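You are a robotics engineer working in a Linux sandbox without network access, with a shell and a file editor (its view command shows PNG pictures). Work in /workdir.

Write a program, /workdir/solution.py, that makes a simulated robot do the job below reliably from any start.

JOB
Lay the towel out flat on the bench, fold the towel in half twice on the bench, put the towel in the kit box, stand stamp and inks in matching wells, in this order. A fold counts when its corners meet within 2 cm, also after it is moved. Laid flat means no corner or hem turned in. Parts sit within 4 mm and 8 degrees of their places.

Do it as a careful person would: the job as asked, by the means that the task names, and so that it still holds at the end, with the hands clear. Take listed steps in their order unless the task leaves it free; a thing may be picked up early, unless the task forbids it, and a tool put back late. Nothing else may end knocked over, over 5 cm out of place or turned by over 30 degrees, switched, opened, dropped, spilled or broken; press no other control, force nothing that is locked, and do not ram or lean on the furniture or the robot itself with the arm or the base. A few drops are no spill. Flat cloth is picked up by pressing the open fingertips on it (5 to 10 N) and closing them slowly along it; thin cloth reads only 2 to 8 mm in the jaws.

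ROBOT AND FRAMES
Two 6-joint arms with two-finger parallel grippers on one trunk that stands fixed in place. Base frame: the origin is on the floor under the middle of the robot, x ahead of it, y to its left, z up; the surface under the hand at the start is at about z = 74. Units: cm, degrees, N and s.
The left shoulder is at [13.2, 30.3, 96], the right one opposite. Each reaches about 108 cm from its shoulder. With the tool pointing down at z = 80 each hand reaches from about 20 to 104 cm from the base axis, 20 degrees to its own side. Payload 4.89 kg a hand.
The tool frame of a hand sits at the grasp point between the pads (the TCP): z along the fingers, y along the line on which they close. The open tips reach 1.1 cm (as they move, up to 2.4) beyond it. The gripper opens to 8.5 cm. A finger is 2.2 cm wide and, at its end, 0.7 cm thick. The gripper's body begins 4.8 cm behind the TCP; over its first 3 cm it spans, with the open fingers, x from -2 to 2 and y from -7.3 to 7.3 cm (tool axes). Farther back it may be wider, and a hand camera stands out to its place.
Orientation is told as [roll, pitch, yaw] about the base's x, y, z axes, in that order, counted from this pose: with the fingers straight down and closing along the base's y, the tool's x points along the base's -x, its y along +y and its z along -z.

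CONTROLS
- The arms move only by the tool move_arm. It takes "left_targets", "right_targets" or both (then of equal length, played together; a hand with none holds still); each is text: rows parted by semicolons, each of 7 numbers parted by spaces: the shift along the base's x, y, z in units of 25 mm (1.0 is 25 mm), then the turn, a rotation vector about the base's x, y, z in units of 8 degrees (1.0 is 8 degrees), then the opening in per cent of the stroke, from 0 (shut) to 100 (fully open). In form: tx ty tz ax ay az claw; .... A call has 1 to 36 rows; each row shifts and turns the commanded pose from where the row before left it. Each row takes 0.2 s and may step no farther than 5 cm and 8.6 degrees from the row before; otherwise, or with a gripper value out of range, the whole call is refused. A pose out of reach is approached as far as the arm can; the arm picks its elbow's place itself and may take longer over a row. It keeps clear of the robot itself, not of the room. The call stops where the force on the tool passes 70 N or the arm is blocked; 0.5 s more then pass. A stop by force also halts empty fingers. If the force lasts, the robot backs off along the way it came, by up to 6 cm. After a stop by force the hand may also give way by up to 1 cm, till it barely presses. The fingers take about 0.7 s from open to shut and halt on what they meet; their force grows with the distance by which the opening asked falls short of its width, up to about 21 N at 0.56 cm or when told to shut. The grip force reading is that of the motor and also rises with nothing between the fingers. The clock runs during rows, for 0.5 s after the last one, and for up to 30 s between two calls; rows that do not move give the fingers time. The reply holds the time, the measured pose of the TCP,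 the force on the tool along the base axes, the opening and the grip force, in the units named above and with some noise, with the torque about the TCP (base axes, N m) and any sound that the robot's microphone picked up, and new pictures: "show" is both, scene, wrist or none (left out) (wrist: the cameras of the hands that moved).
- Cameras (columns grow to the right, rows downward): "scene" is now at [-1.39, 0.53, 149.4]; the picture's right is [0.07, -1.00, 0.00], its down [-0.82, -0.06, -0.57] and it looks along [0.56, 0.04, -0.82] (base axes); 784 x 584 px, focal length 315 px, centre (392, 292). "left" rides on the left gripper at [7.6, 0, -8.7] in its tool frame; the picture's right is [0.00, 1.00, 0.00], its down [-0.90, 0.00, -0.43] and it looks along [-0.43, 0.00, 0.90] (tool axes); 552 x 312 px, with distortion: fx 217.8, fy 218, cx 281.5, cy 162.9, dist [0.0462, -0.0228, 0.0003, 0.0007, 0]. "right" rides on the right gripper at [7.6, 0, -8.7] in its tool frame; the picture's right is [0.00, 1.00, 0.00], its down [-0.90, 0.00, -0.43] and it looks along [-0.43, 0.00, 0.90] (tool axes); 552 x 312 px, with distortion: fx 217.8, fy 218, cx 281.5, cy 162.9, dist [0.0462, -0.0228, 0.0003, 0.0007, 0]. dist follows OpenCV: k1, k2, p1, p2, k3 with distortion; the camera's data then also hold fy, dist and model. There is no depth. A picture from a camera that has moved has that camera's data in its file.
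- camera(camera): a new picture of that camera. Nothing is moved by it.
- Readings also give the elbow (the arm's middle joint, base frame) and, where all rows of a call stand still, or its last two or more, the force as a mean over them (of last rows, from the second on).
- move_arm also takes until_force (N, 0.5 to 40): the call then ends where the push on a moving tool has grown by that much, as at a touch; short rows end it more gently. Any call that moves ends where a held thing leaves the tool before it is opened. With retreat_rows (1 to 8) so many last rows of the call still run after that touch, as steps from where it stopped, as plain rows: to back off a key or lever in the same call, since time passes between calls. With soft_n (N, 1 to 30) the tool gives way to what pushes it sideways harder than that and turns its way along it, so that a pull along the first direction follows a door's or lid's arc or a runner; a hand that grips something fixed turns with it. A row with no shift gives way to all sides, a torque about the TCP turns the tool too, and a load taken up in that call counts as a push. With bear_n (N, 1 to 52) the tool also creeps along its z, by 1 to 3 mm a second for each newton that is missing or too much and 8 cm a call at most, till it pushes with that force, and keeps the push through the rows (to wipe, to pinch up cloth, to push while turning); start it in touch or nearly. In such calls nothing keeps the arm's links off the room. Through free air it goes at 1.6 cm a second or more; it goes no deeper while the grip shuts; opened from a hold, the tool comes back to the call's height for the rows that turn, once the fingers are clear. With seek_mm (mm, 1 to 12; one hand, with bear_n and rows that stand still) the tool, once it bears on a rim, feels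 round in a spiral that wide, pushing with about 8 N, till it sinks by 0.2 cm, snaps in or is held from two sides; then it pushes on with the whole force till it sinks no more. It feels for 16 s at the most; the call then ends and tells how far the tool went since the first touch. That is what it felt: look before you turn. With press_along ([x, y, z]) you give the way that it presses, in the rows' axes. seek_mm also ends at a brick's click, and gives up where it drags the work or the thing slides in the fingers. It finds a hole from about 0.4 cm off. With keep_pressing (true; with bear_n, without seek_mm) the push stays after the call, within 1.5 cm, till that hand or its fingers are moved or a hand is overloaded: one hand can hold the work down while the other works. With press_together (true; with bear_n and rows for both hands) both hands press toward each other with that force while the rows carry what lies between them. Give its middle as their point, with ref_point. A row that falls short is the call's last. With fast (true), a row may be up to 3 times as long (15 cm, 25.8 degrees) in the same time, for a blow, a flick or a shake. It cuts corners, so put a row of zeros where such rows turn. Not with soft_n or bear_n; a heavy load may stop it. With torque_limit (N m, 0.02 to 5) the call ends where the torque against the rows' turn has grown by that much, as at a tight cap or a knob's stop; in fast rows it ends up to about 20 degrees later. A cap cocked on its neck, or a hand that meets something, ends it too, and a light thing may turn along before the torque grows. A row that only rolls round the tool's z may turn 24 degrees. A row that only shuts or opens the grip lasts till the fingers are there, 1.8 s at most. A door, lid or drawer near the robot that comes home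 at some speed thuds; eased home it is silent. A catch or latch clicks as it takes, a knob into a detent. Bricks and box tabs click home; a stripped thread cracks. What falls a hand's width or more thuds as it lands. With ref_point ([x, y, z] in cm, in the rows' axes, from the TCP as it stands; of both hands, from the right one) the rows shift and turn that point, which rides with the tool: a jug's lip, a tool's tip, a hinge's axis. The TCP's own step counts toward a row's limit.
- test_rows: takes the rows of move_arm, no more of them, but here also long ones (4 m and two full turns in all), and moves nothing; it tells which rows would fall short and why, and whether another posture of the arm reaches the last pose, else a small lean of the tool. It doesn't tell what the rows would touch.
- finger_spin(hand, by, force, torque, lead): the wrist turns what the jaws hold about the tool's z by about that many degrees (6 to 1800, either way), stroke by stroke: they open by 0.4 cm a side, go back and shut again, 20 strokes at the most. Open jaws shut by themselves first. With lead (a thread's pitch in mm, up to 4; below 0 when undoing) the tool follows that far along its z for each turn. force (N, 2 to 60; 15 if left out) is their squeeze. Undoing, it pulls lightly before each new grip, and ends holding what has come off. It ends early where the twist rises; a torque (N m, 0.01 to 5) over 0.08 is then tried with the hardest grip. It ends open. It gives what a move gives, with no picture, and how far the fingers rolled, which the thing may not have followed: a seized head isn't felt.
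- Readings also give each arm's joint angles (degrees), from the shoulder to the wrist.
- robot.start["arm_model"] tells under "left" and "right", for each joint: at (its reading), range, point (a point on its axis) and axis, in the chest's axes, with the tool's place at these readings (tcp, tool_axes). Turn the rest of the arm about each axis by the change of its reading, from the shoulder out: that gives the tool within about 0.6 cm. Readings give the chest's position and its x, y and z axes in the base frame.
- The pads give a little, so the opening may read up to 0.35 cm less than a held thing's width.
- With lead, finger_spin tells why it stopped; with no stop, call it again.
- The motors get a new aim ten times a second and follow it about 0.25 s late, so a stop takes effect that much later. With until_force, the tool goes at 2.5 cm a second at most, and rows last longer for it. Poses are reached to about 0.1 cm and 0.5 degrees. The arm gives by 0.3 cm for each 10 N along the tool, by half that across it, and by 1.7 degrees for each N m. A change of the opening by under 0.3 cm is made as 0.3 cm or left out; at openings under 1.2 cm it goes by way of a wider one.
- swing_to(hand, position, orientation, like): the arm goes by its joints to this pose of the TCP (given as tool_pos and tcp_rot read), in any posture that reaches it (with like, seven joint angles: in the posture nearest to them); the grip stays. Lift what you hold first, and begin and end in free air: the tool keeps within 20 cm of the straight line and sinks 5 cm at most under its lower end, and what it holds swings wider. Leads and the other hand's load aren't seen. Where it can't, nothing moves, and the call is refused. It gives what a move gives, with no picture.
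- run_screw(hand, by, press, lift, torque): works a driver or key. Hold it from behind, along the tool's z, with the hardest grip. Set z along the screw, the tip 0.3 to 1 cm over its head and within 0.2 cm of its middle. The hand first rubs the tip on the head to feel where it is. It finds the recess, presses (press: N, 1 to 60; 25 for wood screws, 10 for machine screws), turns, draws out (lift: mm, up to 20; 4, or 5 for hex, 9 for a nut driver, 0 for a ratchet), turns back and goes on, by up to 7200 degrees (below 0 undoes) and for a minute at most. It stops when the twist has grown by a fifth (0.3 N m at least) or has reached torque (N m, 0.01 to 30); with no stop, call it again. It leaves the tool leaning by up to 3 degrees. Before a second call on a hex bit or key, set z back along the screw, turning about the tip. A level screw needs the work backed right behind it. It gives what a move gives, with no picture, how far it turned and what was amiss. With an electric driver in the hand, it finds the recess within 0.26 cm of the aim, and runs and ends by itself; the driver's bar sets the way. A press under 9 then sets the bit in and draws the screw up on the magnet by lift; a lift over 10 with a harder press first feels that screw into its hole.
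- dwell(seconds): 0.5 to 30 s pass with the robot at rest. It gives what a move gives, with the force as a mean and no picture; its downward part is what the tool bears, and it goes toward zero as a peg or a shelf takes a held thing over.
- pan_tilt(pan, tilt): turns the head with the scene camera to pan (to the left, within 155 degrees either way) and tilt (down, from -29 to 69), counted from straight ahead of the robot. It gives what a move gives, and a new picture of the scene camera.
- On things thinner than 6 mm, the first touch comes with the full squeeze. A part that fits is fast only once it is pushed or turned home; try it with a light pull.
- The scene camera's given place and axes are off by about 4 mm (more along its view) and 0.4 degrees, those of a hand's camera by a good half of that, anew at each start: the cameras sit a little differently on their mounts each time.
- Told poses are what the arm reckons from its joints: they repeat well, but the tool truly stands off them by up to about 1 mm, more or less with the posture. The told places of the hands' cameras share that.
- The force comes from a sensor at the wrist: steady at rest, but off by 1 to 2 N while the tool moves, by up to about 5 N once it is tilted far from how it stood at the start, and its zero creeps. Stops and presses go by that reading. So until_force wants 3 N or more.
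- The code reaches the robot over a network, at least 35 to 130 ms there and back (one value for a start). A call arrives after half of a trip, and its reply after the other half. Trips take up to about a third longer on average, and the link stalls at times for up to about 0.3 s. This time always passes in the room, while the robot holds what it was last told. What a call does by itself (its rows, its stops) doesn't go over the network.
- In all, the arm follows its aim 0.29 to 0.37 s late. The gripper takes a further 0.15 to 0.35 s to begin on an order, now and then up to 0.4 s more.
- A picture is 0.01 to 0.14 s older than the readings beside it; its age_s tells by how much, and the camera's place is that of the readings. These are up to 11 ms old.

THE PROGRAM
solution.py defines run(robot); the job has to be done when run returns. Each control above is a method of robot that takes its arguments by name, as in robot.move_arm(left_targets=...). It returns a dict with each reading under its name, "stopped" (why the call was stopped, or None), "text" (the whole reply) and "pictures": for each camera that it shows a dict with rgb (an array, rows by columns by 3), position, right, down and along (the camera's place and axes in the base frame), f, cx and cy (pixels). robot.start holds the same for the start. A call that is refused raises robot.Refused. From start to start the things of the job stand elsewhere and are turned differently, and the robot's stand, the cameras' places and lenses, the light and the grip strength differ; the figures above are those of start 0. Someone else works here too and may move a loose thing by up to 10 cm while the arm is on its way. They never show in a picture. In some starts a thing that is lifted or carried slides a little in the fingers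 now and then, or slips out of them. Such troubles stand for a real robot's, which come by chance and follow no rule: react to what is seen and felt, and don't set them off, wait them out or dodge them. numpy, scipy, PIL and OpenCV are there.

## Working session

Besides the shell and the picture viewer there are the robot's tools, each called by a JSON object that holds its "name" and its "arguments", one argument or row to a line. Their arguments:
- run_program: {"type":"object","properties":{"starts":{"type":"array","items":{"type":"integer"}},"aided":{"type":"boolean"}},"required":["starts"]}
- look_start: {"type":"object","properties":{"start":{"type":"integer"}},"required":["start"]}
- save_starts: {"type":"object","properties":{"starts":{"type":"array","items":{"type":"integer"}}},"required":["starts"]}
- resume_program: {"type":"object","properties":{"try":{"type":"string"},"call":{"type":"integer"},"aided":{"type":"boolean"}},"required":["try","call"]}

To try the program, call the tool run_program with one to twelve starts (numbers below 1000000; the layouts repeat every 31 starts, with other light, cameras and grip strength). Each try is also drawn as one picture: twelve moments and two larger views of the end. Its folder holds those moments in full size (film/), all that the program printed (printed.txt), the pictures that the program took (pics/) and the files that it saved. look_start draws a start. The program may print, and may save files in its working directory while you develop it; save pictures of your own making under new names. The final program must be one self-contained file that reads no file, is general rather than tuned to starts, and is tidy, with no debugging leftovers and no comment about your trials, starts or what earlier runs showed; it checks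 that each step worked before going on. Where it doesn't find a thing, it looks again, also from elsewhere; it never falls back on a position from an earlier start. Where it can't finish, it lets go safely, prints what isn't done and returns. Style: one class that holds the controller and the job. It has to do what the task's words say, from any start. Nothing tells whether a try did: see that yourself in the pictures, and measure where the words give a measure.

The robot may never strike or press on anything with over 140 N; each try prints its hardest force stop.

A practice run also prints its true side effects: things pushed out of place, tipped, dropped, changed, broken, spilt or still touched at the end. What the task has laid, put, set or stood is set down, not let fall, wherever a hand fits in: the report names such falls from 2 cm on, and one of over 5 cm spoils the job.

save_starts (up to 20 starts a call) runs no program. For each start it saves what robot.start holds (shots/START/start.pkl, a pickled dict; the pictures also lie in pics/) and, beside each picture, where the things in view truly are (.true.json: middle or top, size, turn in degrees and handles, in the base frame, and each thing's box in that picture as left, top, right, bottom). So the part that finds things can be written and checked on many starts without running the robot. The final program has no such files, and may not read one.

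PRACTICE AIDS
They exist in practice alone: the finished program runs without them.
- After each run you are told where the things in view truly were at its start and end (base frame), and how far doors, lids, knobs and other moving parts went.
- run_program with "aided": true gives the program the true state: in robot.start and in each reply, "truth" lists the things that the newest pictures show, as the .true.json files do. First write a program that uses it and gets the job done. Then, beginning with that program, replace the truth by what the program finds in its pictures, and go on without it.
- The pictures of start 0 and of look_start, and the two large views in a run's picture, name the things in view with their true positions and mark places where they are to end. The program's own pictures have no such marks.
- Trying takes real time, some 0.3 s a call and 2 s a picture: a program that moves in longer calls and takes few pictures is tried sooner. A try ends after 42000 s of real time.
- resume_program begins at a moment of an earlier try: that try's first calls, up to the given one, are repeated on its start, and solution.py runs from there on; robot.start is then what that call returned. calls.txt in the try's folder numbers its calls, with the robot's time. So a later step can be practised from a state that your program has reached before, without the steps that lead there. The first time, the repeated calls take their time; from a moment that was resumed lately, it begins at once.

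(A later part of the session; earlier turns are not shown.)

```bash
cd /workdir; for s in 62 67 70 71 79 87 88 91; do echo "== $s"; grep -E "^>> (K f2.(start|hang|see)|K bx.(pin))|pinch_ruck.*(stroke|set_jaws)" runs/104_start$s/log.txt | sed -E 's/[lr]\[[^]]*\] F\[[^]]*\]//g; s/^[0-9]+ t[0-9]+ r[0-9]+ [a-z_\/]+//; s/>> K //; s/ z [^|]*//; s/ +/ /g' | awk '/^ /{printf "%s;",$0;next} /start/{sub(/\|.*/,""); printf "%s",$0; next} /bx.pin/{sub(/len.*top/,"top"); print; next} /hang/{print ""} {print}'; done; grep -hE "^(10[678]) " runs/104_start78/log.txt | cut -c1-250
```

```text
== 62
f2.start 142 len -0.6 0.3 -0.3 0.3 out 0.2 0.0 -0.0 -0.3 at 23.5 16.8 w0.99 w0.34 ; w2.43 ; w0.65 ; w2.43 ; w0.49 ;
f2.hang 158 len -1.9 0.1 -0.1 -0.5 out -0.2 1.2 -1.2 -0.8 at 19.4 18.2 | 6.2/6.3 | top 26.9 w 0.49 0.34
f2.see 167 len -2.9 -0.2 0.2 0.1 out 2.1 1.2 -1.2 -0.8 at 19.4 17.8| 4.5/4.5 | top 2.3 w 8.51 1.75
bx.pin 177 top 2.6 w 0.65 0.72
== 67
f2.start 131 len 0.5 -0.4 0.4 -0.7 out 0.1 0.1 -0.1 -0.4 at 23.6 16.5 w0.53 w0.38 ;
f2.hang 139 len -0.2 -0.1 0.1 -2.0 out 0.6 -0.8 0.8 1.4 at 21.0 16.2 | 3.4/3.9 | top 25.7 w 0.49 0.35
f2.see 144 len -0.1 -0.1 0.1 -1.5 out 0.2 -0.7 0.7 1.0 at 20.1 17.0| 2.3/2.7 | top 2.1 w 8.47 1.75
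bx.pin 153 top 2.8 w 0.49 0.38
== 70
f2.start 146 len 0.4 1.1 -1.1 0.7 out 0.8 0.5 -0.5 0.7 at 23.0 16.0 w0.41 w0.53 ;
f2.hang 154 len -1.8 0.4 -0.4 -0.0 out 4.3 2.6 -2.6 -1.1 at 20.3 16.5 | 6.9/7.0 | top 29.2 w 0.41 0.48
f2.see 162 len -2.2 0.1 -0.1 1.1 out 3.9 3.2 -3.2 -1.6 at 18.9 17.5| 7.4/7.4 | top 2.7 w 8.52 1.8
bx.pin 171 top 2.9 w 0.43 0.65
== 71
f2.start 88 len -0.2 -0.7 0.7 0.1 out -0.1 0.1 -0.1 -0.1 at 23.8 16.9 w0.79 w0.61 ;
f2.hang 97 len -0.6 -0.4 0.4 -1.3 out -1.6 -1.8 1.8 1.6 at 20.1 18.5 | 5.4/5.4 | top 25.6 w 0.36 0.47
f2.see 102 len -0.8 -0.7 0.7 -0.9 out -1.5 -1.9 1.9 2.5 at 19.8 18.7| 4.4/4.4 | top 3.0 w 8.5 1.76
bx.pin 111 top 2.8 w 0.65 1.08
f2.start 249 len -0.5 0.3 -0.3 -0.5 out -0.6 -0.2 0.2 -0.1 at 23.8 17.0 w0.83 w0.43 ;
f2.hang 258 len -1.2 0.6 -0.6 -1.0 out 1.3 0.9 -0.9 -0.9 at 20.3 17.8 | 4.7/4.7 | top 25.8 w 0.5 0.4
f2.see 265 len -1.0 0.5 -0.5 -0.9 out 1.7 1.1 -1.1 -1.3 at 19.7 18.5| 3.0/3.2 | top 2.5 w 8.5 1.8
bx.pin 274 top 2.5 w 0.72 0.43
== 79
f2.start 222 len -0.8 -0.2 0.2 0.1 out -0.4 -0.3 0.3 0.2 at 23.5 16.7 w0.8 w0.71 ;
f2.hang 231 len -2.8 -0.9 0.9 -1.8 out -0.3 -1.4 1.4 2.2 at 21.5 16.7 | 5.9/6.0 | top 25.0 w 0.36 0.48
f2.see 236 len -1.8 -0.8 0.8 -1.1 out -0.4 -1.3 1.4 2.9 at 21.1 16.6| 4.3/4.4 | top 2.0 w 8.48 1.77
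bx.pin 245 top 2.6 w 0.53 0.24
== 87
f2.start 123 len -0.4 0.1 -0.1 -0.3 out 0.0 0.1 -0.1 -0.5 at 23.8 16.9 w0.7 w0.43 ;
f2.hang 132 len -1.4 0.0 0.0 -0.8 out 1.2 0.1 -0.1 0.1 at 21.1 16.6 | 2.5/2.7 | top 25.7 w 0.43 0.39
f2.see 137 len -1.4 0.0 0.0 -0.8 out 1.0 -0.1 0.1 -0.0 at 20.8 16.6| 1.8/1.8 | top 1.8 w 8.5 1.79
bx.pin 146 top 2.0 w 0.82 0.43
== 88
f2.start 238 len -0.2 -0.0 0.0 0.2 out 0.4 0.3 -0.3 -0.3 at 23.7 16.7 w0.48 w0.83 ; w2.45 ; w0.65 ; w2.45 ; w0.53 ;
f2.hang 254 len -0.7 0.4 -0.4 -0.6 out 1.1 -0.7 0.7 0.7 at 20.1 15.7 | 2.2/2.4 | top 25.8 w 0.44 0.48
f2.see 259 len -0.8 0.4 -0.4 -0.1 out 0.8 -0.5 0.5 0.3 at 19.6 16.0| 1.8/1.8 | top 2.5 w 8.52 1.8
bx.pin 268 top 2.6 w 0.68 1.21
== 91
f2.start 239 len -0.3 -0.4 0.4 -0.2 out -0.0 0.1 -0.1 -0.3 at 23.6 16.8 w0.36 w0.67 ;
f2.hang 248 len -2.6 -2.1 2.1 -1.5 out 2.0 1.4 -1.4 2.5 at 22.1 13.9 | 4.1/5.8 | top 24.8 w 0.36 0.41
f2.see 255 len -2.5 -2.2 2.2 -0.8 out 1.7 1.5 -1.5 1.9 at 19.8 13.2| 5.7/5.7 | top 2.8 w 8.52 1.8
bx.pin 264 top 2.6 w 0.6 0.65
106 t249 r802 fold_lengthwise/lift_and_lay/fly  l[89.0,22.1,79.5,-92.0,-0.1,-0.4] F[0.0,-0.4,-0.8] w0.24 r[87.7,-20.5,79.4,-91.8,-0.2,-0.1] F[-0.1,0.6,-0.4] w0.24 
107 t257 r851 lift_and_lay/fly/carry  l[43.2,-1.1,97.1,-89.5,-0.3,0.4] F[0.0,-0.4,-0.7] w0.24 r[43.4,-44.4,97.2,-89.8,-0.3,0.3] F[0.0,1.2,0.1] w0.24 
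108 t260 r875 lift_and_lay/fly/carry  l[31.5,-7.1,93.2,-89.5,0.0,0.0] F[0.3,-0.1,-1.0] w0.24 r[32.2,-49.2,93.3,-89.0,-11.1,-0.4] F[0.1,-0.3,0.3] w0.24 stopped in row 9 (right hand): the arm was blocked; the commanded pose is now the measured
```

```bash
cd /workdir; cat dev/ps.py; grep -h "^>> V" runs/104_*/log.txt | grep -v "V f1" | cut -c5-; cat > dev/pad.py <<'E'
import sys; sys.path.insert(0,'dev')
from off import *
T=[]
for a in sys.argv[2:]:
    run,n=a.split(':'); j,p=replay(run,int(n)); t=j.truth['towel']; g=j.grid_around(t['centre'],17,.09,74.4+.5*(j.depth_in_box(np.array(t['centre']))>0))
    im=np.clip(j.sample(p,g.points)[0],0,255).astype(np.uint8)[::-1,::-1,::-1].copy()
    px=lambda p:tuple(int(round(v)) for v in (len(im)-1-(np.asarray(p)[:2]-g.origin)/g.cell)[::-1])
    for c in t['own_corners']: cv2.circle(im,px(c),2,(255,0,255))
    cv2.putText(im,a,(3,12),0,.45,(0,0,0)); T.append(im)
sheet(T,int(sys.argv[1]))
E
python3 dev/pad.py 4 104_start87:137 104_start67:144 104_start88:259 104_start62:167 104_start71:102 104_start71:265 104_start79:236 104_start91:255
```

```text
# ps.py COLS RUN names...  -> tmp/a.png
import sys,cv2,glob,numpy as np,os
c=int(sys.argv[1]); fs=[sorted(glob.glob(f'runs/{sys.argv[2]}/pics/{n}*.png'))[0] for n in sys.argv[3:]]
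I=[cv2.resize(cv2.imread(f),(552,312)) for f in fs]
while len(I)%c: I.append(0*I[0])
if os.path.exists('tmp/a.png'): os.remove('tmp/a.png')
cv2.imwrite('tmp/a.png',np.vstack([np.hstack(I[i:i+c]) for i in range(0,len(I),c)]))
 f2 167 sides 24.5 16.7 23.9 20.3 miss  1.3  0.1  0.2  0.6 stray 1.0 area 447 cut 0
 bx 188 sides 24.3 17.7 24.2 19.6 miss  0.9  0.4  0.4  0.3 stray 0.6 area 455 cut 0 depth -0.9
 f2 144 sides 24.3 18.6 24.4 16.8 miss  0.3  0.8  0.8  0.3 stray 0.6 area 436 cut 0
 bx 162 sides 24.1 18.5 24.1 16.9 miss  0.2  1.0  0.1  0.2 stray 0.9 area 432 cut 0 depth -1.1
 f2 162 sides 16.9 23.3 23.4 24.3 miss  0.2  0.3  1.2  2.4 stray 1.5 area 468 cut 0
 bx 182 sides 23.6 17.6 26.0 22.7 miss  0.4  0.1  0.1  3.8 stray 3.0 area 487 cut 0 depth -0.9
 f2 102 sides 25.5 21.6 24.1 16.9 miss  0.3  4.0  0.9  0.5 stray 3.4 area 469 cut 0
 bx 123 sides 26.2 20.0 23.2 17.7 miss  1.1  0.9  0.2  0.1 stray 1.2 area 471 cut 0 depth -1.1
 f2 265 sides 23.9 20.2 25.9 16.3 miss  0.2  0.7  3.2  0.1 stray 2.7 area 451 cut 0
 bx 285 sides 23.8 19.6 26.2 18.2 miss  1.0  1.3  1.7  0.9 stray 2.8 area 472 cut 0 depth -0.4
 f2 236 sides 25.4 20.8 25.5 16.9 miss  0.4  3.6  1.6  0.4 stray 3.1 area 472 cut 0
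 bx 257 sides 27.6 21.4 23.7 17.7 miss  1.0  3.2  0.1  0.8 stray 1.9 area 489 cut 0 depth -2.4
 f2 137 sides 24.6 18.2 24.2 16.8 miss  0.3  1.0  0.2  0.3 stray 0.7 area 433 cut 0
 bx 156 sides 24.6 18.3 25.0 17.4 miss  0.3  0.8  0.2  0.3 stray 0.6 area 449 cut 0 depth -0.0
 f2 259 sides 24.6 17.9 22.1 17.8 miss  0.7  1.0  0.1  0.0 stray 0.7 area 420 cut 0
 bx 278 sides 24.7 18.4 23.6 17.8 miss  0.2  1.8  0.2  0.6 stray 1.2 area 441 cut 0 depth 0.5
 f2 255 sides 24.8 18.2 27.1 17.3 miss  1.3  0.1  3.7  0.4 stray 2.8 area 453 cut 0
 bx 276 sides 25.4 17.0 24.0 21.2 miss  3.2  1.0  0.2  1.2 stray 2.1 area 468 cut 0 depth -3.3
```

View /workdir/tmp/a.png

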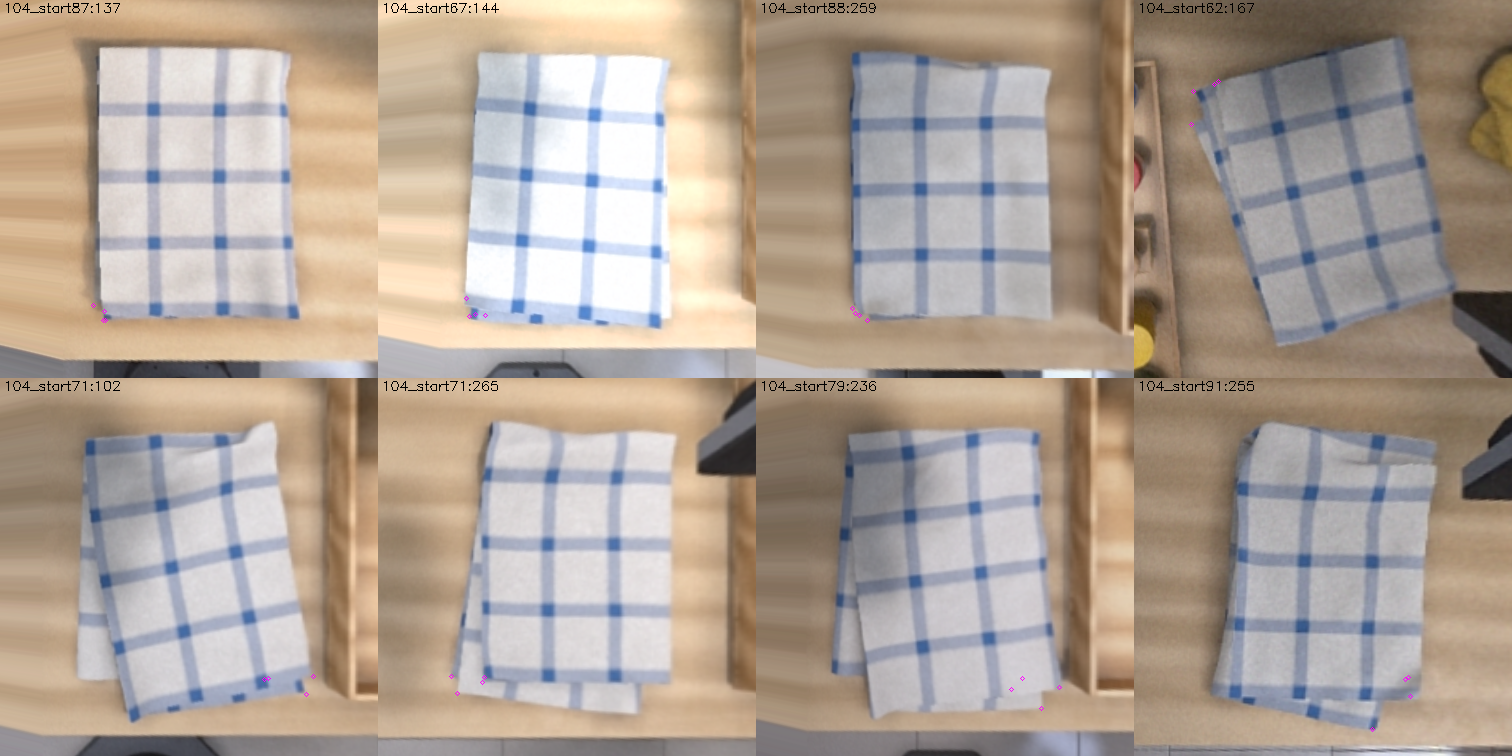

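```bash
cd /workdir && cat src/00_head.py src/10_arm.py
```

```text
"""Lay a towel flat, fold it twice, put it in the kit box, then seat the stamp and the inks.

Units are cm, degrees and N, in the base frame.  A hand's pose is six numbers: the point where
its shut fingertips meet, its yaw, and its lean (a level vector toward which the fingers point,
as long as the angle by which they leave the vertical).
"""
from itertools import combinations, permutations, product
from types import SimpleNamespace

import cv2
import numpy as np
from scipy import ndimage
from scipy.spatial.transform import Rotation

HANDS = ("left", "right")
SIDE = {"left": 1.0, "right": -1.0}
OTHER = {"left": "right", "right": "left"}
NEAR, FAR = -1, 1               # the towel's two long sides, and the ways toward them

BENCH_Z = 74.0
STROKE = 8.5                    # widest opening of the jaws
TIP = 2.4                       # from the TCP to the shut fingertips
CAMERA_MOUNT = (-7.6, 0.0, 8.7 + TIP)   # a hand's camera, from its fingertips
FINGERTIP_HALVES = (0.9, 0.5)   # of the end face of the shut fingers
WRIST_RANGE = 168.0
MAX_LEAN = 42.0                 # at the bench; with more, the forearm comes down on things
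TRUNK_FRONT = 26.0              # a wrist stays ahead of this
ARM_GAP = 2.5                   # least room between the two arms
ROOM = (15.0, 135.0, -105.0, 115.0)     # x and y bounds of the bench map
WOOD = np.array([1.17, 1.0, 0.815])     # the bench's colour in a balanced picture
WOOD_WARMTH = 0.35

TOWEL_LONG, TOWEL_SHORT = 47.3, 34.4
TOWEL_AREA = TOWEL_LONG * TOWEL_SHORT
TOWEL_DIAGONAL = float(np.hypot(TOWEL_LONG, TOWEL_SHORT))
PAD_LONG, PAD_SHORT = TOWEL_LONG / 2, TOWEL_SHORT / 2      # the towel, folded twice
FIRM = 0.135                    # jaws narrower than this hold cloth by its very edge
DOUBLED = 0.225                 # jaws wider than this hold more than one layer
FOURFOLD = 0.285                # jaws wider than this hold four layers
WEDGED = 0.62                   # jaws wider than this have cloth standing across them
OUTLINE_STEP = 0.2
PATCH = np.array(list(product(np.linspace(-0.5, 0.5, 9), repeat=2)))    # points all over a unit square
BITES = (2.6, 3.0, 3.8, 4.8)    # how much of a corner a pinch takes in, try after try
TRAIL_WIDTHS = (7, 10, 13, 14, 14, 12, 10, 8, 6)    # room beside a trailed towel, tail to head
FLING = ((-24, 0), (-16, 0), (-8, 0), (0, 0), (0, -2), (-7, -9), (-14, -17), (-17, -20))    # ahead, up
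HOVER = 0.12                    # of a smoothing finger above the cloth
GRIP_INSET = 2.2                # of a pinch from the end of a crease
RIDGE_OPENING, WIDE_OPENING, RIDGE_FORCE = 4.6, 8.2, 10
CREASE_BITES = {1: 2.3, 2: 3.2, 4: 3.3}     # how much of a crease is in the jaws, by the towel's layers
PAD_THICKNESS = 0.4
ROUGH_TOLERANCE, STRIP_TOLERANCE, PAD_TOLERANCE = 3.0, 2.0, 2.0
DABS = np.arange(-6.6, 6.7, 2.2)            # along each half of the first fold
TAUTNESS = 0.014                # by this share a carried crease is stretched
BAY_REACH = 11.0                # from the middle of the bay to where the crease is let go
BRINK_ROOM = 28.0               # cloth can hang before a bench that is this far from the robot
# How a lifted crease comes down.  Each stage gives the way still to go and the height, both as
# a share of the hanging length and some cm, and then the tilt of the hands.
OVER_BRINK = ((1, 7, 1, 2, 0), (1, 6, 0.45, 0, 0), (0.6, 3, 0.37, 0, 20), (0.25, 3, 0, 2.5, 30), (0, 0, 0, 1.3, 30))
OVER_WALL = ((1, 7, 1, 1.5, 0), (1, 0, 1, -0.5, 0), (0.2, 0.5, 0.36, 0, 0), (0, 0, 0, 1.5, 0))
WITH_SWING = ((1, 15, 1, 2, 0), (1, -3, 1, -6, 15), (0, 0, 0, 1.2, 30))
SWING = ((0.39, 0), (0, 0), (0.5, 0.125), (1, 1))      # shares ahead and down

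WELL_PITCH, STAMP_PITCH = 5.4, 5.8
WELL_Z = BENCH_Z + 2.3          # top of the insert that holds the wells
RING_RADIUS = 2.47
CAP_RADIUS = 1.8
POT_HEIGHT = 4.9
STAMP_SIDE, BLOCK_HEIGHT, STAMP_HEIGHT = 3.8, 2.7, 6.3
KNOB_RADIUS = 1.28
TRAY_Z = BENCH_Z + 0.5          # floor of the tray, and of the box
BOX_HALF, BOX_DEPTH = 14.5, 3.1
BAY_HALVES = np.array([13.8, 10.5])     # of the box's compartment for the towel
INKS = ("red", "yellow", "green", "blue")
PART_HEIGHT = {"stamp": STAMP_HEIGHT, **dict.fromkeys(INKS, POT_HEIGHT)}
GRIP_HEIGHT = {"stamp": BLOCK_HEIGHT, **dict.fromkeys(INKS, 2.4)}    # fingertips above a part's foot


class KitJob:
    """Controls the two arms and carries out the job."""

    def __init__(self, robot):
        self.robot = robot
        self.state = dict(robot.start)
        self.opening = {hand: self.state[hand + "_grip_width"] for hand in HANDS}
        self.arms = {hand: self.measure_arm(robot.start["arm_model"][hand]) for hand in HANDS}
        self.mount_error = {"left": np.zeros(3), "right": np.zeros(3), "scene": np.zeros(3)}
        self.wood_seen = {camera: [] for camera in self.mount_error}
        self.bench = None
        self.box = None
        self.box_home = None
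        self.parts = {}
        self.done = []
        self.site = None
        self.towel_near = None
        self.misses = []
        self.laid = []

    # ------------------------------------------------------------------ small geometry

    @staticmethod
    def changed(record, **fields):
        return SimpleNamespace(**{**vars(record), **fields})

    @staticmethod
    def unit(vector):
        vector = np.asarray(vector, float)
        return vector / np.maximum(np.linalg.norm(vector, axis=-1, keepdims=True), 1e-9)

    @staticmethod
    def heading(vector):
        return float(np.degrees(np.arctan2(vector[1], vector[0])))

    @staticmethod
    def toward(degrees):
        return np.array([np.cos(np.radians(degrees)), np.sin(np.radians(degrees))])

    @staticmethod
    def leftward(vector):
        return np.array([-vector[1], vector[0]])

    @staticmethod
    def wrap(degrees, period=360.0):
        return (degrees + period / 2) % period - period / 2

    @staticmethod
    def gap(a, b):
        return float(np.linalg.norm(np.asarray(a)[:2] - np.asarray(b)[:2]))

    @staticmethod
    def at(point, z, yaw, lean=(0.0, 0.0)):
        return np.array([point[0], point[1], z, yaw, lean[0], lean[1]], float)

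    @staticmethod
    def shifted(pose, by=(0.0, 0.0), z=None):
        pose = np.array(pose, float)
        pose[:2] += by
        if z is not None:
            pose[2] = z
        return pose

    @staticmethod
    def raised(pose, by):
        return pose + [0, 0, by, 0, 0, 0]

    def arc(self, first, last, profile):
        """Poses between two others, each given by its share of the way and its height."""
        return [self.shifted(first + share * (last - first), z=BENCH_Z + height)
                for share, height in profile]

    # ------------------------------------------------------------------ arm model

    def measure_arm(self, model):
        """Link lengths and offsets of one arm, from the robot's own description."""
        points = np.array(model["point"]) + self.state["chest position"]
        normal = np.array(model["axis"][1])
        base, shoulder, _, elbow, wrist, _, flange = points

        def in_plane(vector):
            return np.linalg.norm(vector - normal * (vector @ normal))

        tcp = np.array(model["tcp"]) + self.state["chest position"]
        knuckle = (flange - wrist) @ model["axis"][5]
        return SimpleNamespace(
            base=base, upper=in_plane(elbow - shoulder), fore=in_plane(wrist - elbow),
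            offset=(points[5] - base) @ normal, knuckle=abs(knuckle),
            hand=abs((tcp - wrist) @ model["axis"][6]) + TIP)

    @staticmethod
    def turn_of(pose):
        lean = Rotation.from_rotvec([pose[5], -pose[4], 0.0], degrees=True)
        return lean * Rotation.from_euler("z", pose[3], degrees=True)

    def fingers_of(self, pose):
        angle = np.radians(np.hypot(pose[4], pose[5]))
        return np.append(np.sin(angle) * self.unit(pose[4:6]), -np.cos(angle))

    def pose_of(self, tip, turn):
        fingers = turn.apply([0.0, 0.0, -1.0])
        lean = np.degrees(np.arccos(np.clip(-fingers[2], -1, 1))) * self.unit(fingers[:2])
        pose = self.at(tip, tip[2], 0.0, lean)
        pose[3] = (self.turn_of(pose).inv() * turn).as_rotvec(degrees=True)[2]
        return pose

    def pose(self, hand):
        """The hand's present pose, with its yaw counted the way that the wrist can turn."""
        turn = Rotation.from_euler("xyz", self.state[hand + "_tcp_rot"], degrees=True)
        tip = self.state[hand + "_tool_pos"] + turn.apply([0.0, 0.0, -TIP])
        return self.unwound(hand, self.pose_of(tip, turn))

    def unwound(self, hand, pose):
        joints = self.posture(hand, pose)
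        about = joints.bearing + joints.twist
        return self.at(pose, pose[2], about + self.wrap(pose[3] - about), pose[4:6])

    def posture(self, hand, pose):
        """Where the arm's joints are for a pose, and how much reach it has to spare."""
        arm = self.arms[hand]
        fingers = self.fingers_of(pose)
        knuckle = pose[:3] - arm.hand * fingers
        out = (knuckle - arm.base)[:2]
        skew = np.arcsin(np.clip(arm.offset / np.linalg.norm(out), -1, 1))
        bearing = self.heading(out) - np.degrees(skew)
        ahead = np.append(self.toward(bearing), 0.0)
        normal = np.append(self.toward(bearing + 90), 0.0)
        forward = self.unit(np.cross(fingers, normal))
        corner = knuckle - arm.knuckle * forward
        wrist = corner - arm.offset * normal
        span = np.linalg.norm(wrist - arm.base)
        cosine = (arm.upper ** 2 + span ** 2 - arm.fore ** 2) / (2 * arm.upper * span)
        rise = np.arctan2(wrist[2] - arm.base[2], (wrist - arm.base) @ ahead)
        rise += np.arccos(np.clip(cosine, -1, 1))
        elbow = arm.base + arm.upper * (np.cos(rise) * ahead + [0.0, 0.0, np.sin(rise)])
        return SimpleNamespace(bearing=bearing, spare=arm.upper + arm.fore - span, elbow=elbow,
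                               wrist=wrist, corner=corner, knuckle=knuckle,
                               inboard=arm.offset * normal,
                               cramped=span < 25 or (wrist - arm.base) @ ahead < 15,
                               twist=-self.heading(self.turn_of(pose).inv().apply(forward)))

    def reachable(self, hand, pose):
        return self.posture(hand, pose).spare >= 0.7

    def comfortable(self, hand, pose, spare=1.2):
        """Whether the arm takes a pose with room to spare, in its joints and from the wall."""
        joints = self.posture(hand, pose)
        return (joints.spare >= spare and abs(joints.twist) < WRIST_RANGE and not joints.cramped
                and not self.overhang(hand, pose))

    def overhang(self, hand, pose):
        """By how much a hand is too near the bench's far edge, where a wall may stand."""
        if self.bench is None or pose[:2] @ self.bench.back < self.bench.depth - 35:
            return 0.0
        joints = self.posture(hand, pose)
        bulges = pose[:3] + self.turn_of(pose).apply([CAMERA_MOUNT, (0, 3, 8), (0, -3, 8)])
        bulges = np.vstack([bulges, joints.knuckle, joints.corner])
        return max((bulges[:, :2] @ self.bench.back).max() + 6.0 - self.bench.depth, 0.0)

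    def allowed(self, hand, pose):
        """The nearest pose that is within reach and clear of the wall."""
        pose = self.leaned(hand, pose)
        excess = self.overhang(hand, pose)
        return self.shifted(pose, -excess * self.bench.back) if excess else pose

    def leaned(self, hand, pose, way=None):
        """The pose, leaning just as far as the arm needs (outward unless told), else drawn in."""
        if self.reachable(hand, pose):
            return pose
        outward = self.unit(pose[:2] - self.arms[hand].base[:2])
        way = outward if way is None else way
        along, most = pose[4:6] @ way, np.clip(MAX_LEAN + pose[2] - BENCH_Z - 2, MAX_LEAN, 76)
        room = max(np.sqrt(max(along ** 2 + most ** 2 - pose[4:6] @ pose[4:6], 0)) - along, 0)

        def eased(amount):
            inward, lean = -max(amount - room, 0) * outward, min(amount, room) * way
            return pose + [*inward, 0, 0, *lean]

        low, high = 0.0, room + 30
        for _ in range(9):
            middle = (low + high) / 2
            low, high = (low, middle) if self.reachable(hand, eased(middle)) else (middle, high)
        return eased(high)

    def body(self, hand, pose, opening):
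        """Spheres (x, y, z, radius) that cover the arm and its hand."""
        joints, base = self.posture(hand, pose), self.arms[hand].base
        turn = self.turn_of(pose)
        camera_side, closing, back = turn.apply([[-1, 0, 0], [0, 1, 0], [0, 0, 1]])
        tip, inboard = pose[:3], joints.inboard
        limbs = [(base + inboard, joints.elbow + inboard, 7.5),
                 (joints.elbow + inboard, joints.elbow, 7.5),
                 (joints.elbow, joints.wrist, 5.0),
                 (joints.wrist - 0.1 * inboard, joints.corner, 5.0),
                 (1.2 * joints.corner - 0.2 * joints.knuckle, joints.knuckle, 4.7),
                 (joints.knuckle + 2 * back, tip + 11 * back, 4.7),
                 (tip + 11.5 * back - 2.5 * camera_side, tip + 12 * back + 8 * camera_side, 3.0)]
        for sign in (-1, 1):
            root = tip + 8 * back + sign * (2.5 + 0.3 * opening) * closing
            limbs.append((tip + back + sign * opening / 2 * closing, root, 2.2))
        spheres = []
        for start, end, radius in limbs:
            count = int(np.linalg.norm(end - start) / (0.6 * radius)) + 2
            spheres += [[*centre, radius] for centre in np.linspace(start, end, count)]
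        return np.array(spheres)

    def headroom(self, pose, opening):
        """How far a hand, apart from its fingertips, stays above the bench and what is on it."""
        half = opening / 2
        stations = [(1.1, half + 1.3, 3.0), (2.0, half + 3.0, 5.0), (2.0, 6.4 + 0.22 * half, 8.5),
                    (4.3, 2.5, 11.0)]
        outline = ndimage.zoom(stations, (2.5, 1), order=1)
        points = [(a * x, b * y, z) for x, y, z in outline for a in (-1, 1) for b in (-1, 1)]
        points += [(x, y, z) for x, z in ((-5.5, 10.0), (-9.8, 11.0)) for y in (-2.4, 2.4)]
        points = pose[:3] + self.turn_of(pose).apply(points)
        return float((points[:, 2] - self.ground(points, 1.0)).min())

    def ground(self, points, radius):
        """The height of what lies under these points, or this near to them."""
        return np.select([self.depth_in_bay(points) > radius, self.depth_in_box(points) > -radius,
                          self.clearance(points) < radius, self.on_bench(points) > -radius],
                         [TRAY_Z, TRAY_Z + BOX_DEPTH, TRAY_Z + STAMP_HEIGHT, BENCH_Z])

    def manageable(self, hand, pose, before=None):
        """Whether the arm takes a pose clear of everything, without unwinding its wrist on the way."""
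        joints = self.posture(hand, pose)
        if joints.spare < 0.9 or before is not None and abs(joints.twist - self.posture(hand, before).twist) > 180:
            return False
        bulges = np.array([joints.knuckle, joints.corner, joints.wrist])
        return (joints.knuckle[0] > TRUNK_FRONT and self.comfortable(hand, pose, 0.9)
                and (pose[2] > BENCH_Z + 15 or self.headroom(pose, 2.0) > 0.7
                     and (bulges[:, 2] - self.ground(bulges, 8.0)).min() > 9))

    def room_between(self, poses, opening=4.0):
        """The clear distance between the two arms at these poses."""
        return self.apart(*(self.body(hand, poses[hand], opening) for hand in HANDS))

    @staticmethod
    def apart(first, second):
        distance = np.linalg.norm(first[:, None, :3] - second[None, :, :3], axis=2)
        return float((distance - first[:, None, 3] - second[None, :, 3]).min())

    def cheapest(self, options, opening):
        """Of each hand's options (a pose and a cost), the best that keep the arms apart, or None."""
        bodies = {}
        for choice in sorted(product(*options.values()), key=lambda both: sum(o.cost for o in both)):
            for hand, option in zip(options, choice):
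                if id(option) not in bodies:
                    bodies[id(option)] = self.body(hand, option.pose, opening)
            if len(choice) == 1 or self.apart(*(bodies[id(option)] for option in choice)) > ARM_GAP:
                return dict(zip(options, choice))
        return None

    # ------------------------------------------------------------------ motion

    def call(self, control, **arguments):
        reply = getattr(self.robot, control)(**arguments)
        self.state.update(reply)
        return reply

    def send(self, rows, **options):
        targets = {hand + "_targets": "; ".join(" ".join(f"{value:.4f}" for value in row)
                                                for row in own) for hand, own in rows.items()}
        return self.call("move_arm", **targets, **options)

    def rows_along(self, hand, poses):
        turns = Rotation.concatenate([self.turn_of(pose) for pose in poses])
        tcp = poses[:, :3] - TIP * turns.apply([0.0, 0.0, -1.0])
        steps = (turns[1:] * turns[:-1].inv()).as_rotvec(degrees=True)
        claw = np.full(len(steps), np.clip(100 * self.opening[hand] / STROKE, 0, 100))
        return np.column_stack([np.diff(tcp, axis=0) / 2.5, steps / 8, claw])

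    def timed(self, paths, step, ease):
        """Turn waypoints into one pose a row, in step for both hands and smoothed over `ease`."""
        routes = {}
        for hand, waypoints in paths.items():
            stops = [self.pose(hand)]
            stops += [self.unwound(hand, self.allowed(hand, pose)) for pose in waypoints]
            legs = [np.linspace(a, b, 13)[1:] for a, b in zip(stops, stops[1:])]
            routes[hand] = np.array(stops[:1] + [self.allowed(hand, p) for p in np.vstack(legs)])
        effort = 1e-6
        for hand, route in routes.items():
            rows = self.rows_along(hand, route)
            effort = np.maximum(effort, np.linalg.norm(rows[:, :3], axis=1) * 2.5 / step)
            effort = np.maximum(effort, np.linalg.norm(rows[:, 3:6], axis=1))
        clock = np.concatenate([[0.0], np.cumsum(effort)])
        ticks = np.linspace(0.0, clock[-1], int(np.ceil(clock[-1])) + 1)
        ticks = np.pad(ticks, ease - 1, mode="edge")
        window = np.ones(ease) / ease
        return {hand: np.column_stack([np.convolve(np.interp(ticks, clock, column), window, "valid")
                                       for column in route.T]) for hand, route in routes.items()}

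    def move(self, paths, step=4.5, ease=2, opening=None, **options):
        """Lead each hand through its waypoints.  True if nothing stopped it and it got there."""
        if opening is not None:
            self.opening.update({hand: opening for hand in paths})
        routes = self.timed(paths, step, ease)
        for first in range(0, len(next(iter(routes.values()))) - 1, 35):
            rows = {}
            for hand, route in routes.items():
                part = route[first + 1:first + 36]
                part = part + np.outer(np.linspace(1, 0, len(part) + 1)[1:],
                                       self.pose(hand) - route[first])
                rows[hand] = self.rows_along(hand, np.vstack([self.pose(hand), part, part[-1]]))
            try:
                if self.send(rows, **options)["stopped"]:
                    return False
            except self.robot.Refused:
                return False
        return all(np.linalg.norm(self.pose(hand)[:3] - route[-1, :3]) < 1.5
                   for hand, route in routes.items())

    def play(self, paths, counts, **options):
        """Lead each hand through its waypoints in one call, with so many rows to each."""
        clock, rows = np.cumsum([0, *counts]), {}
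        for hand, path in paths.items():
            columns = [np.interp(range(clock[-1] + 1), clock, column)
                       for column in np.vstack([self.pose(hand), path]).T]
            rows[hand] = self.rows_along(hand, np.column_stack(columns))
        return self.send(rows, **options)

    def go(self, paths, **options):
        """A move that has to arrive."""
        if not self.move(paths, **options):
            raise RuntimeError(self.state["stopped"] or "a hand did not get to its place")

    def set_jaws(self, hands, opening):
        self.opening.update({hand: opening for hand in hands})
        self.send({hand: [[0, 0, 0, 0, 0, 0, 100 * opening / STROKE]] for hand in hands})

    def width(self, hand):
        return self.state[hand + "_grip_width"]

    def risen(self, hand, z):
        """The hand's pose, upright and at least this high."""
        pose = self.pose(hand)
        return self.at(pose, max(pose[2], z), pose[3])

    def travel(self, goals, over=BENCH_Z + 12, **options):
        """Take empty hands to their goals, high enough to pass over all that is on the bench."""
        def paths():
            return {hand: [self.risen(hand, over), self.shifted(goal, z=max(goal[2], over)), goal]
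                    for hand, goal in goals.items()}

        if len(goals) == 1:
            self.make_way(*paths().popitem())
        if not self.move(paths(), **options):
            if self.state["stopped"]:
                raise RuntimeError(self.state["stopped"])
            self.park(*(hand for hand in HANDS if hand not in self.holding()))
            self.go(paths(), **options)

    def make_way(self, hand, waypoints):
        """Park the idle arm, as far out as need be, if it stands in the way of the working one."""
        idle, stops = OTHER[hand], [self.pose(hand), *waypoints]
        poses = np.vstack([np.linspace(a, b, 5) for a, b in zip(stops, stops[1:])])
        swept = np.vstack([self.body(hand, self.leaned(hand, pose), STROKE) for pose in poses])

        def room(pose):
            return min(self.apart(swept, self.body(idle, pose, STROKE)), 6)

        if room(self.pose(idle)) < 6 and idle not in self.holding():
            spots = [self.shifted(self.parked(idle), [-out / 3, SIDE[idle] * out]) for out in (0, 10, 20)]
            self.go({idle: [self.risen(idle, BENCH_Z + 14), max(spots, key=room)]})

    def parked(self, hand):
        aside = 14.0 if hand == "left" else 4.0
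        return self.at(self.arms[hand].base[:2] + [42.0, aside], BENCH_Z + 26, 0.0)

    def park(self, *hands):
        self.go({hand: [self.risen(hand, BENCH_Z + 14), self.parked(hand)] for hand in hands})
```

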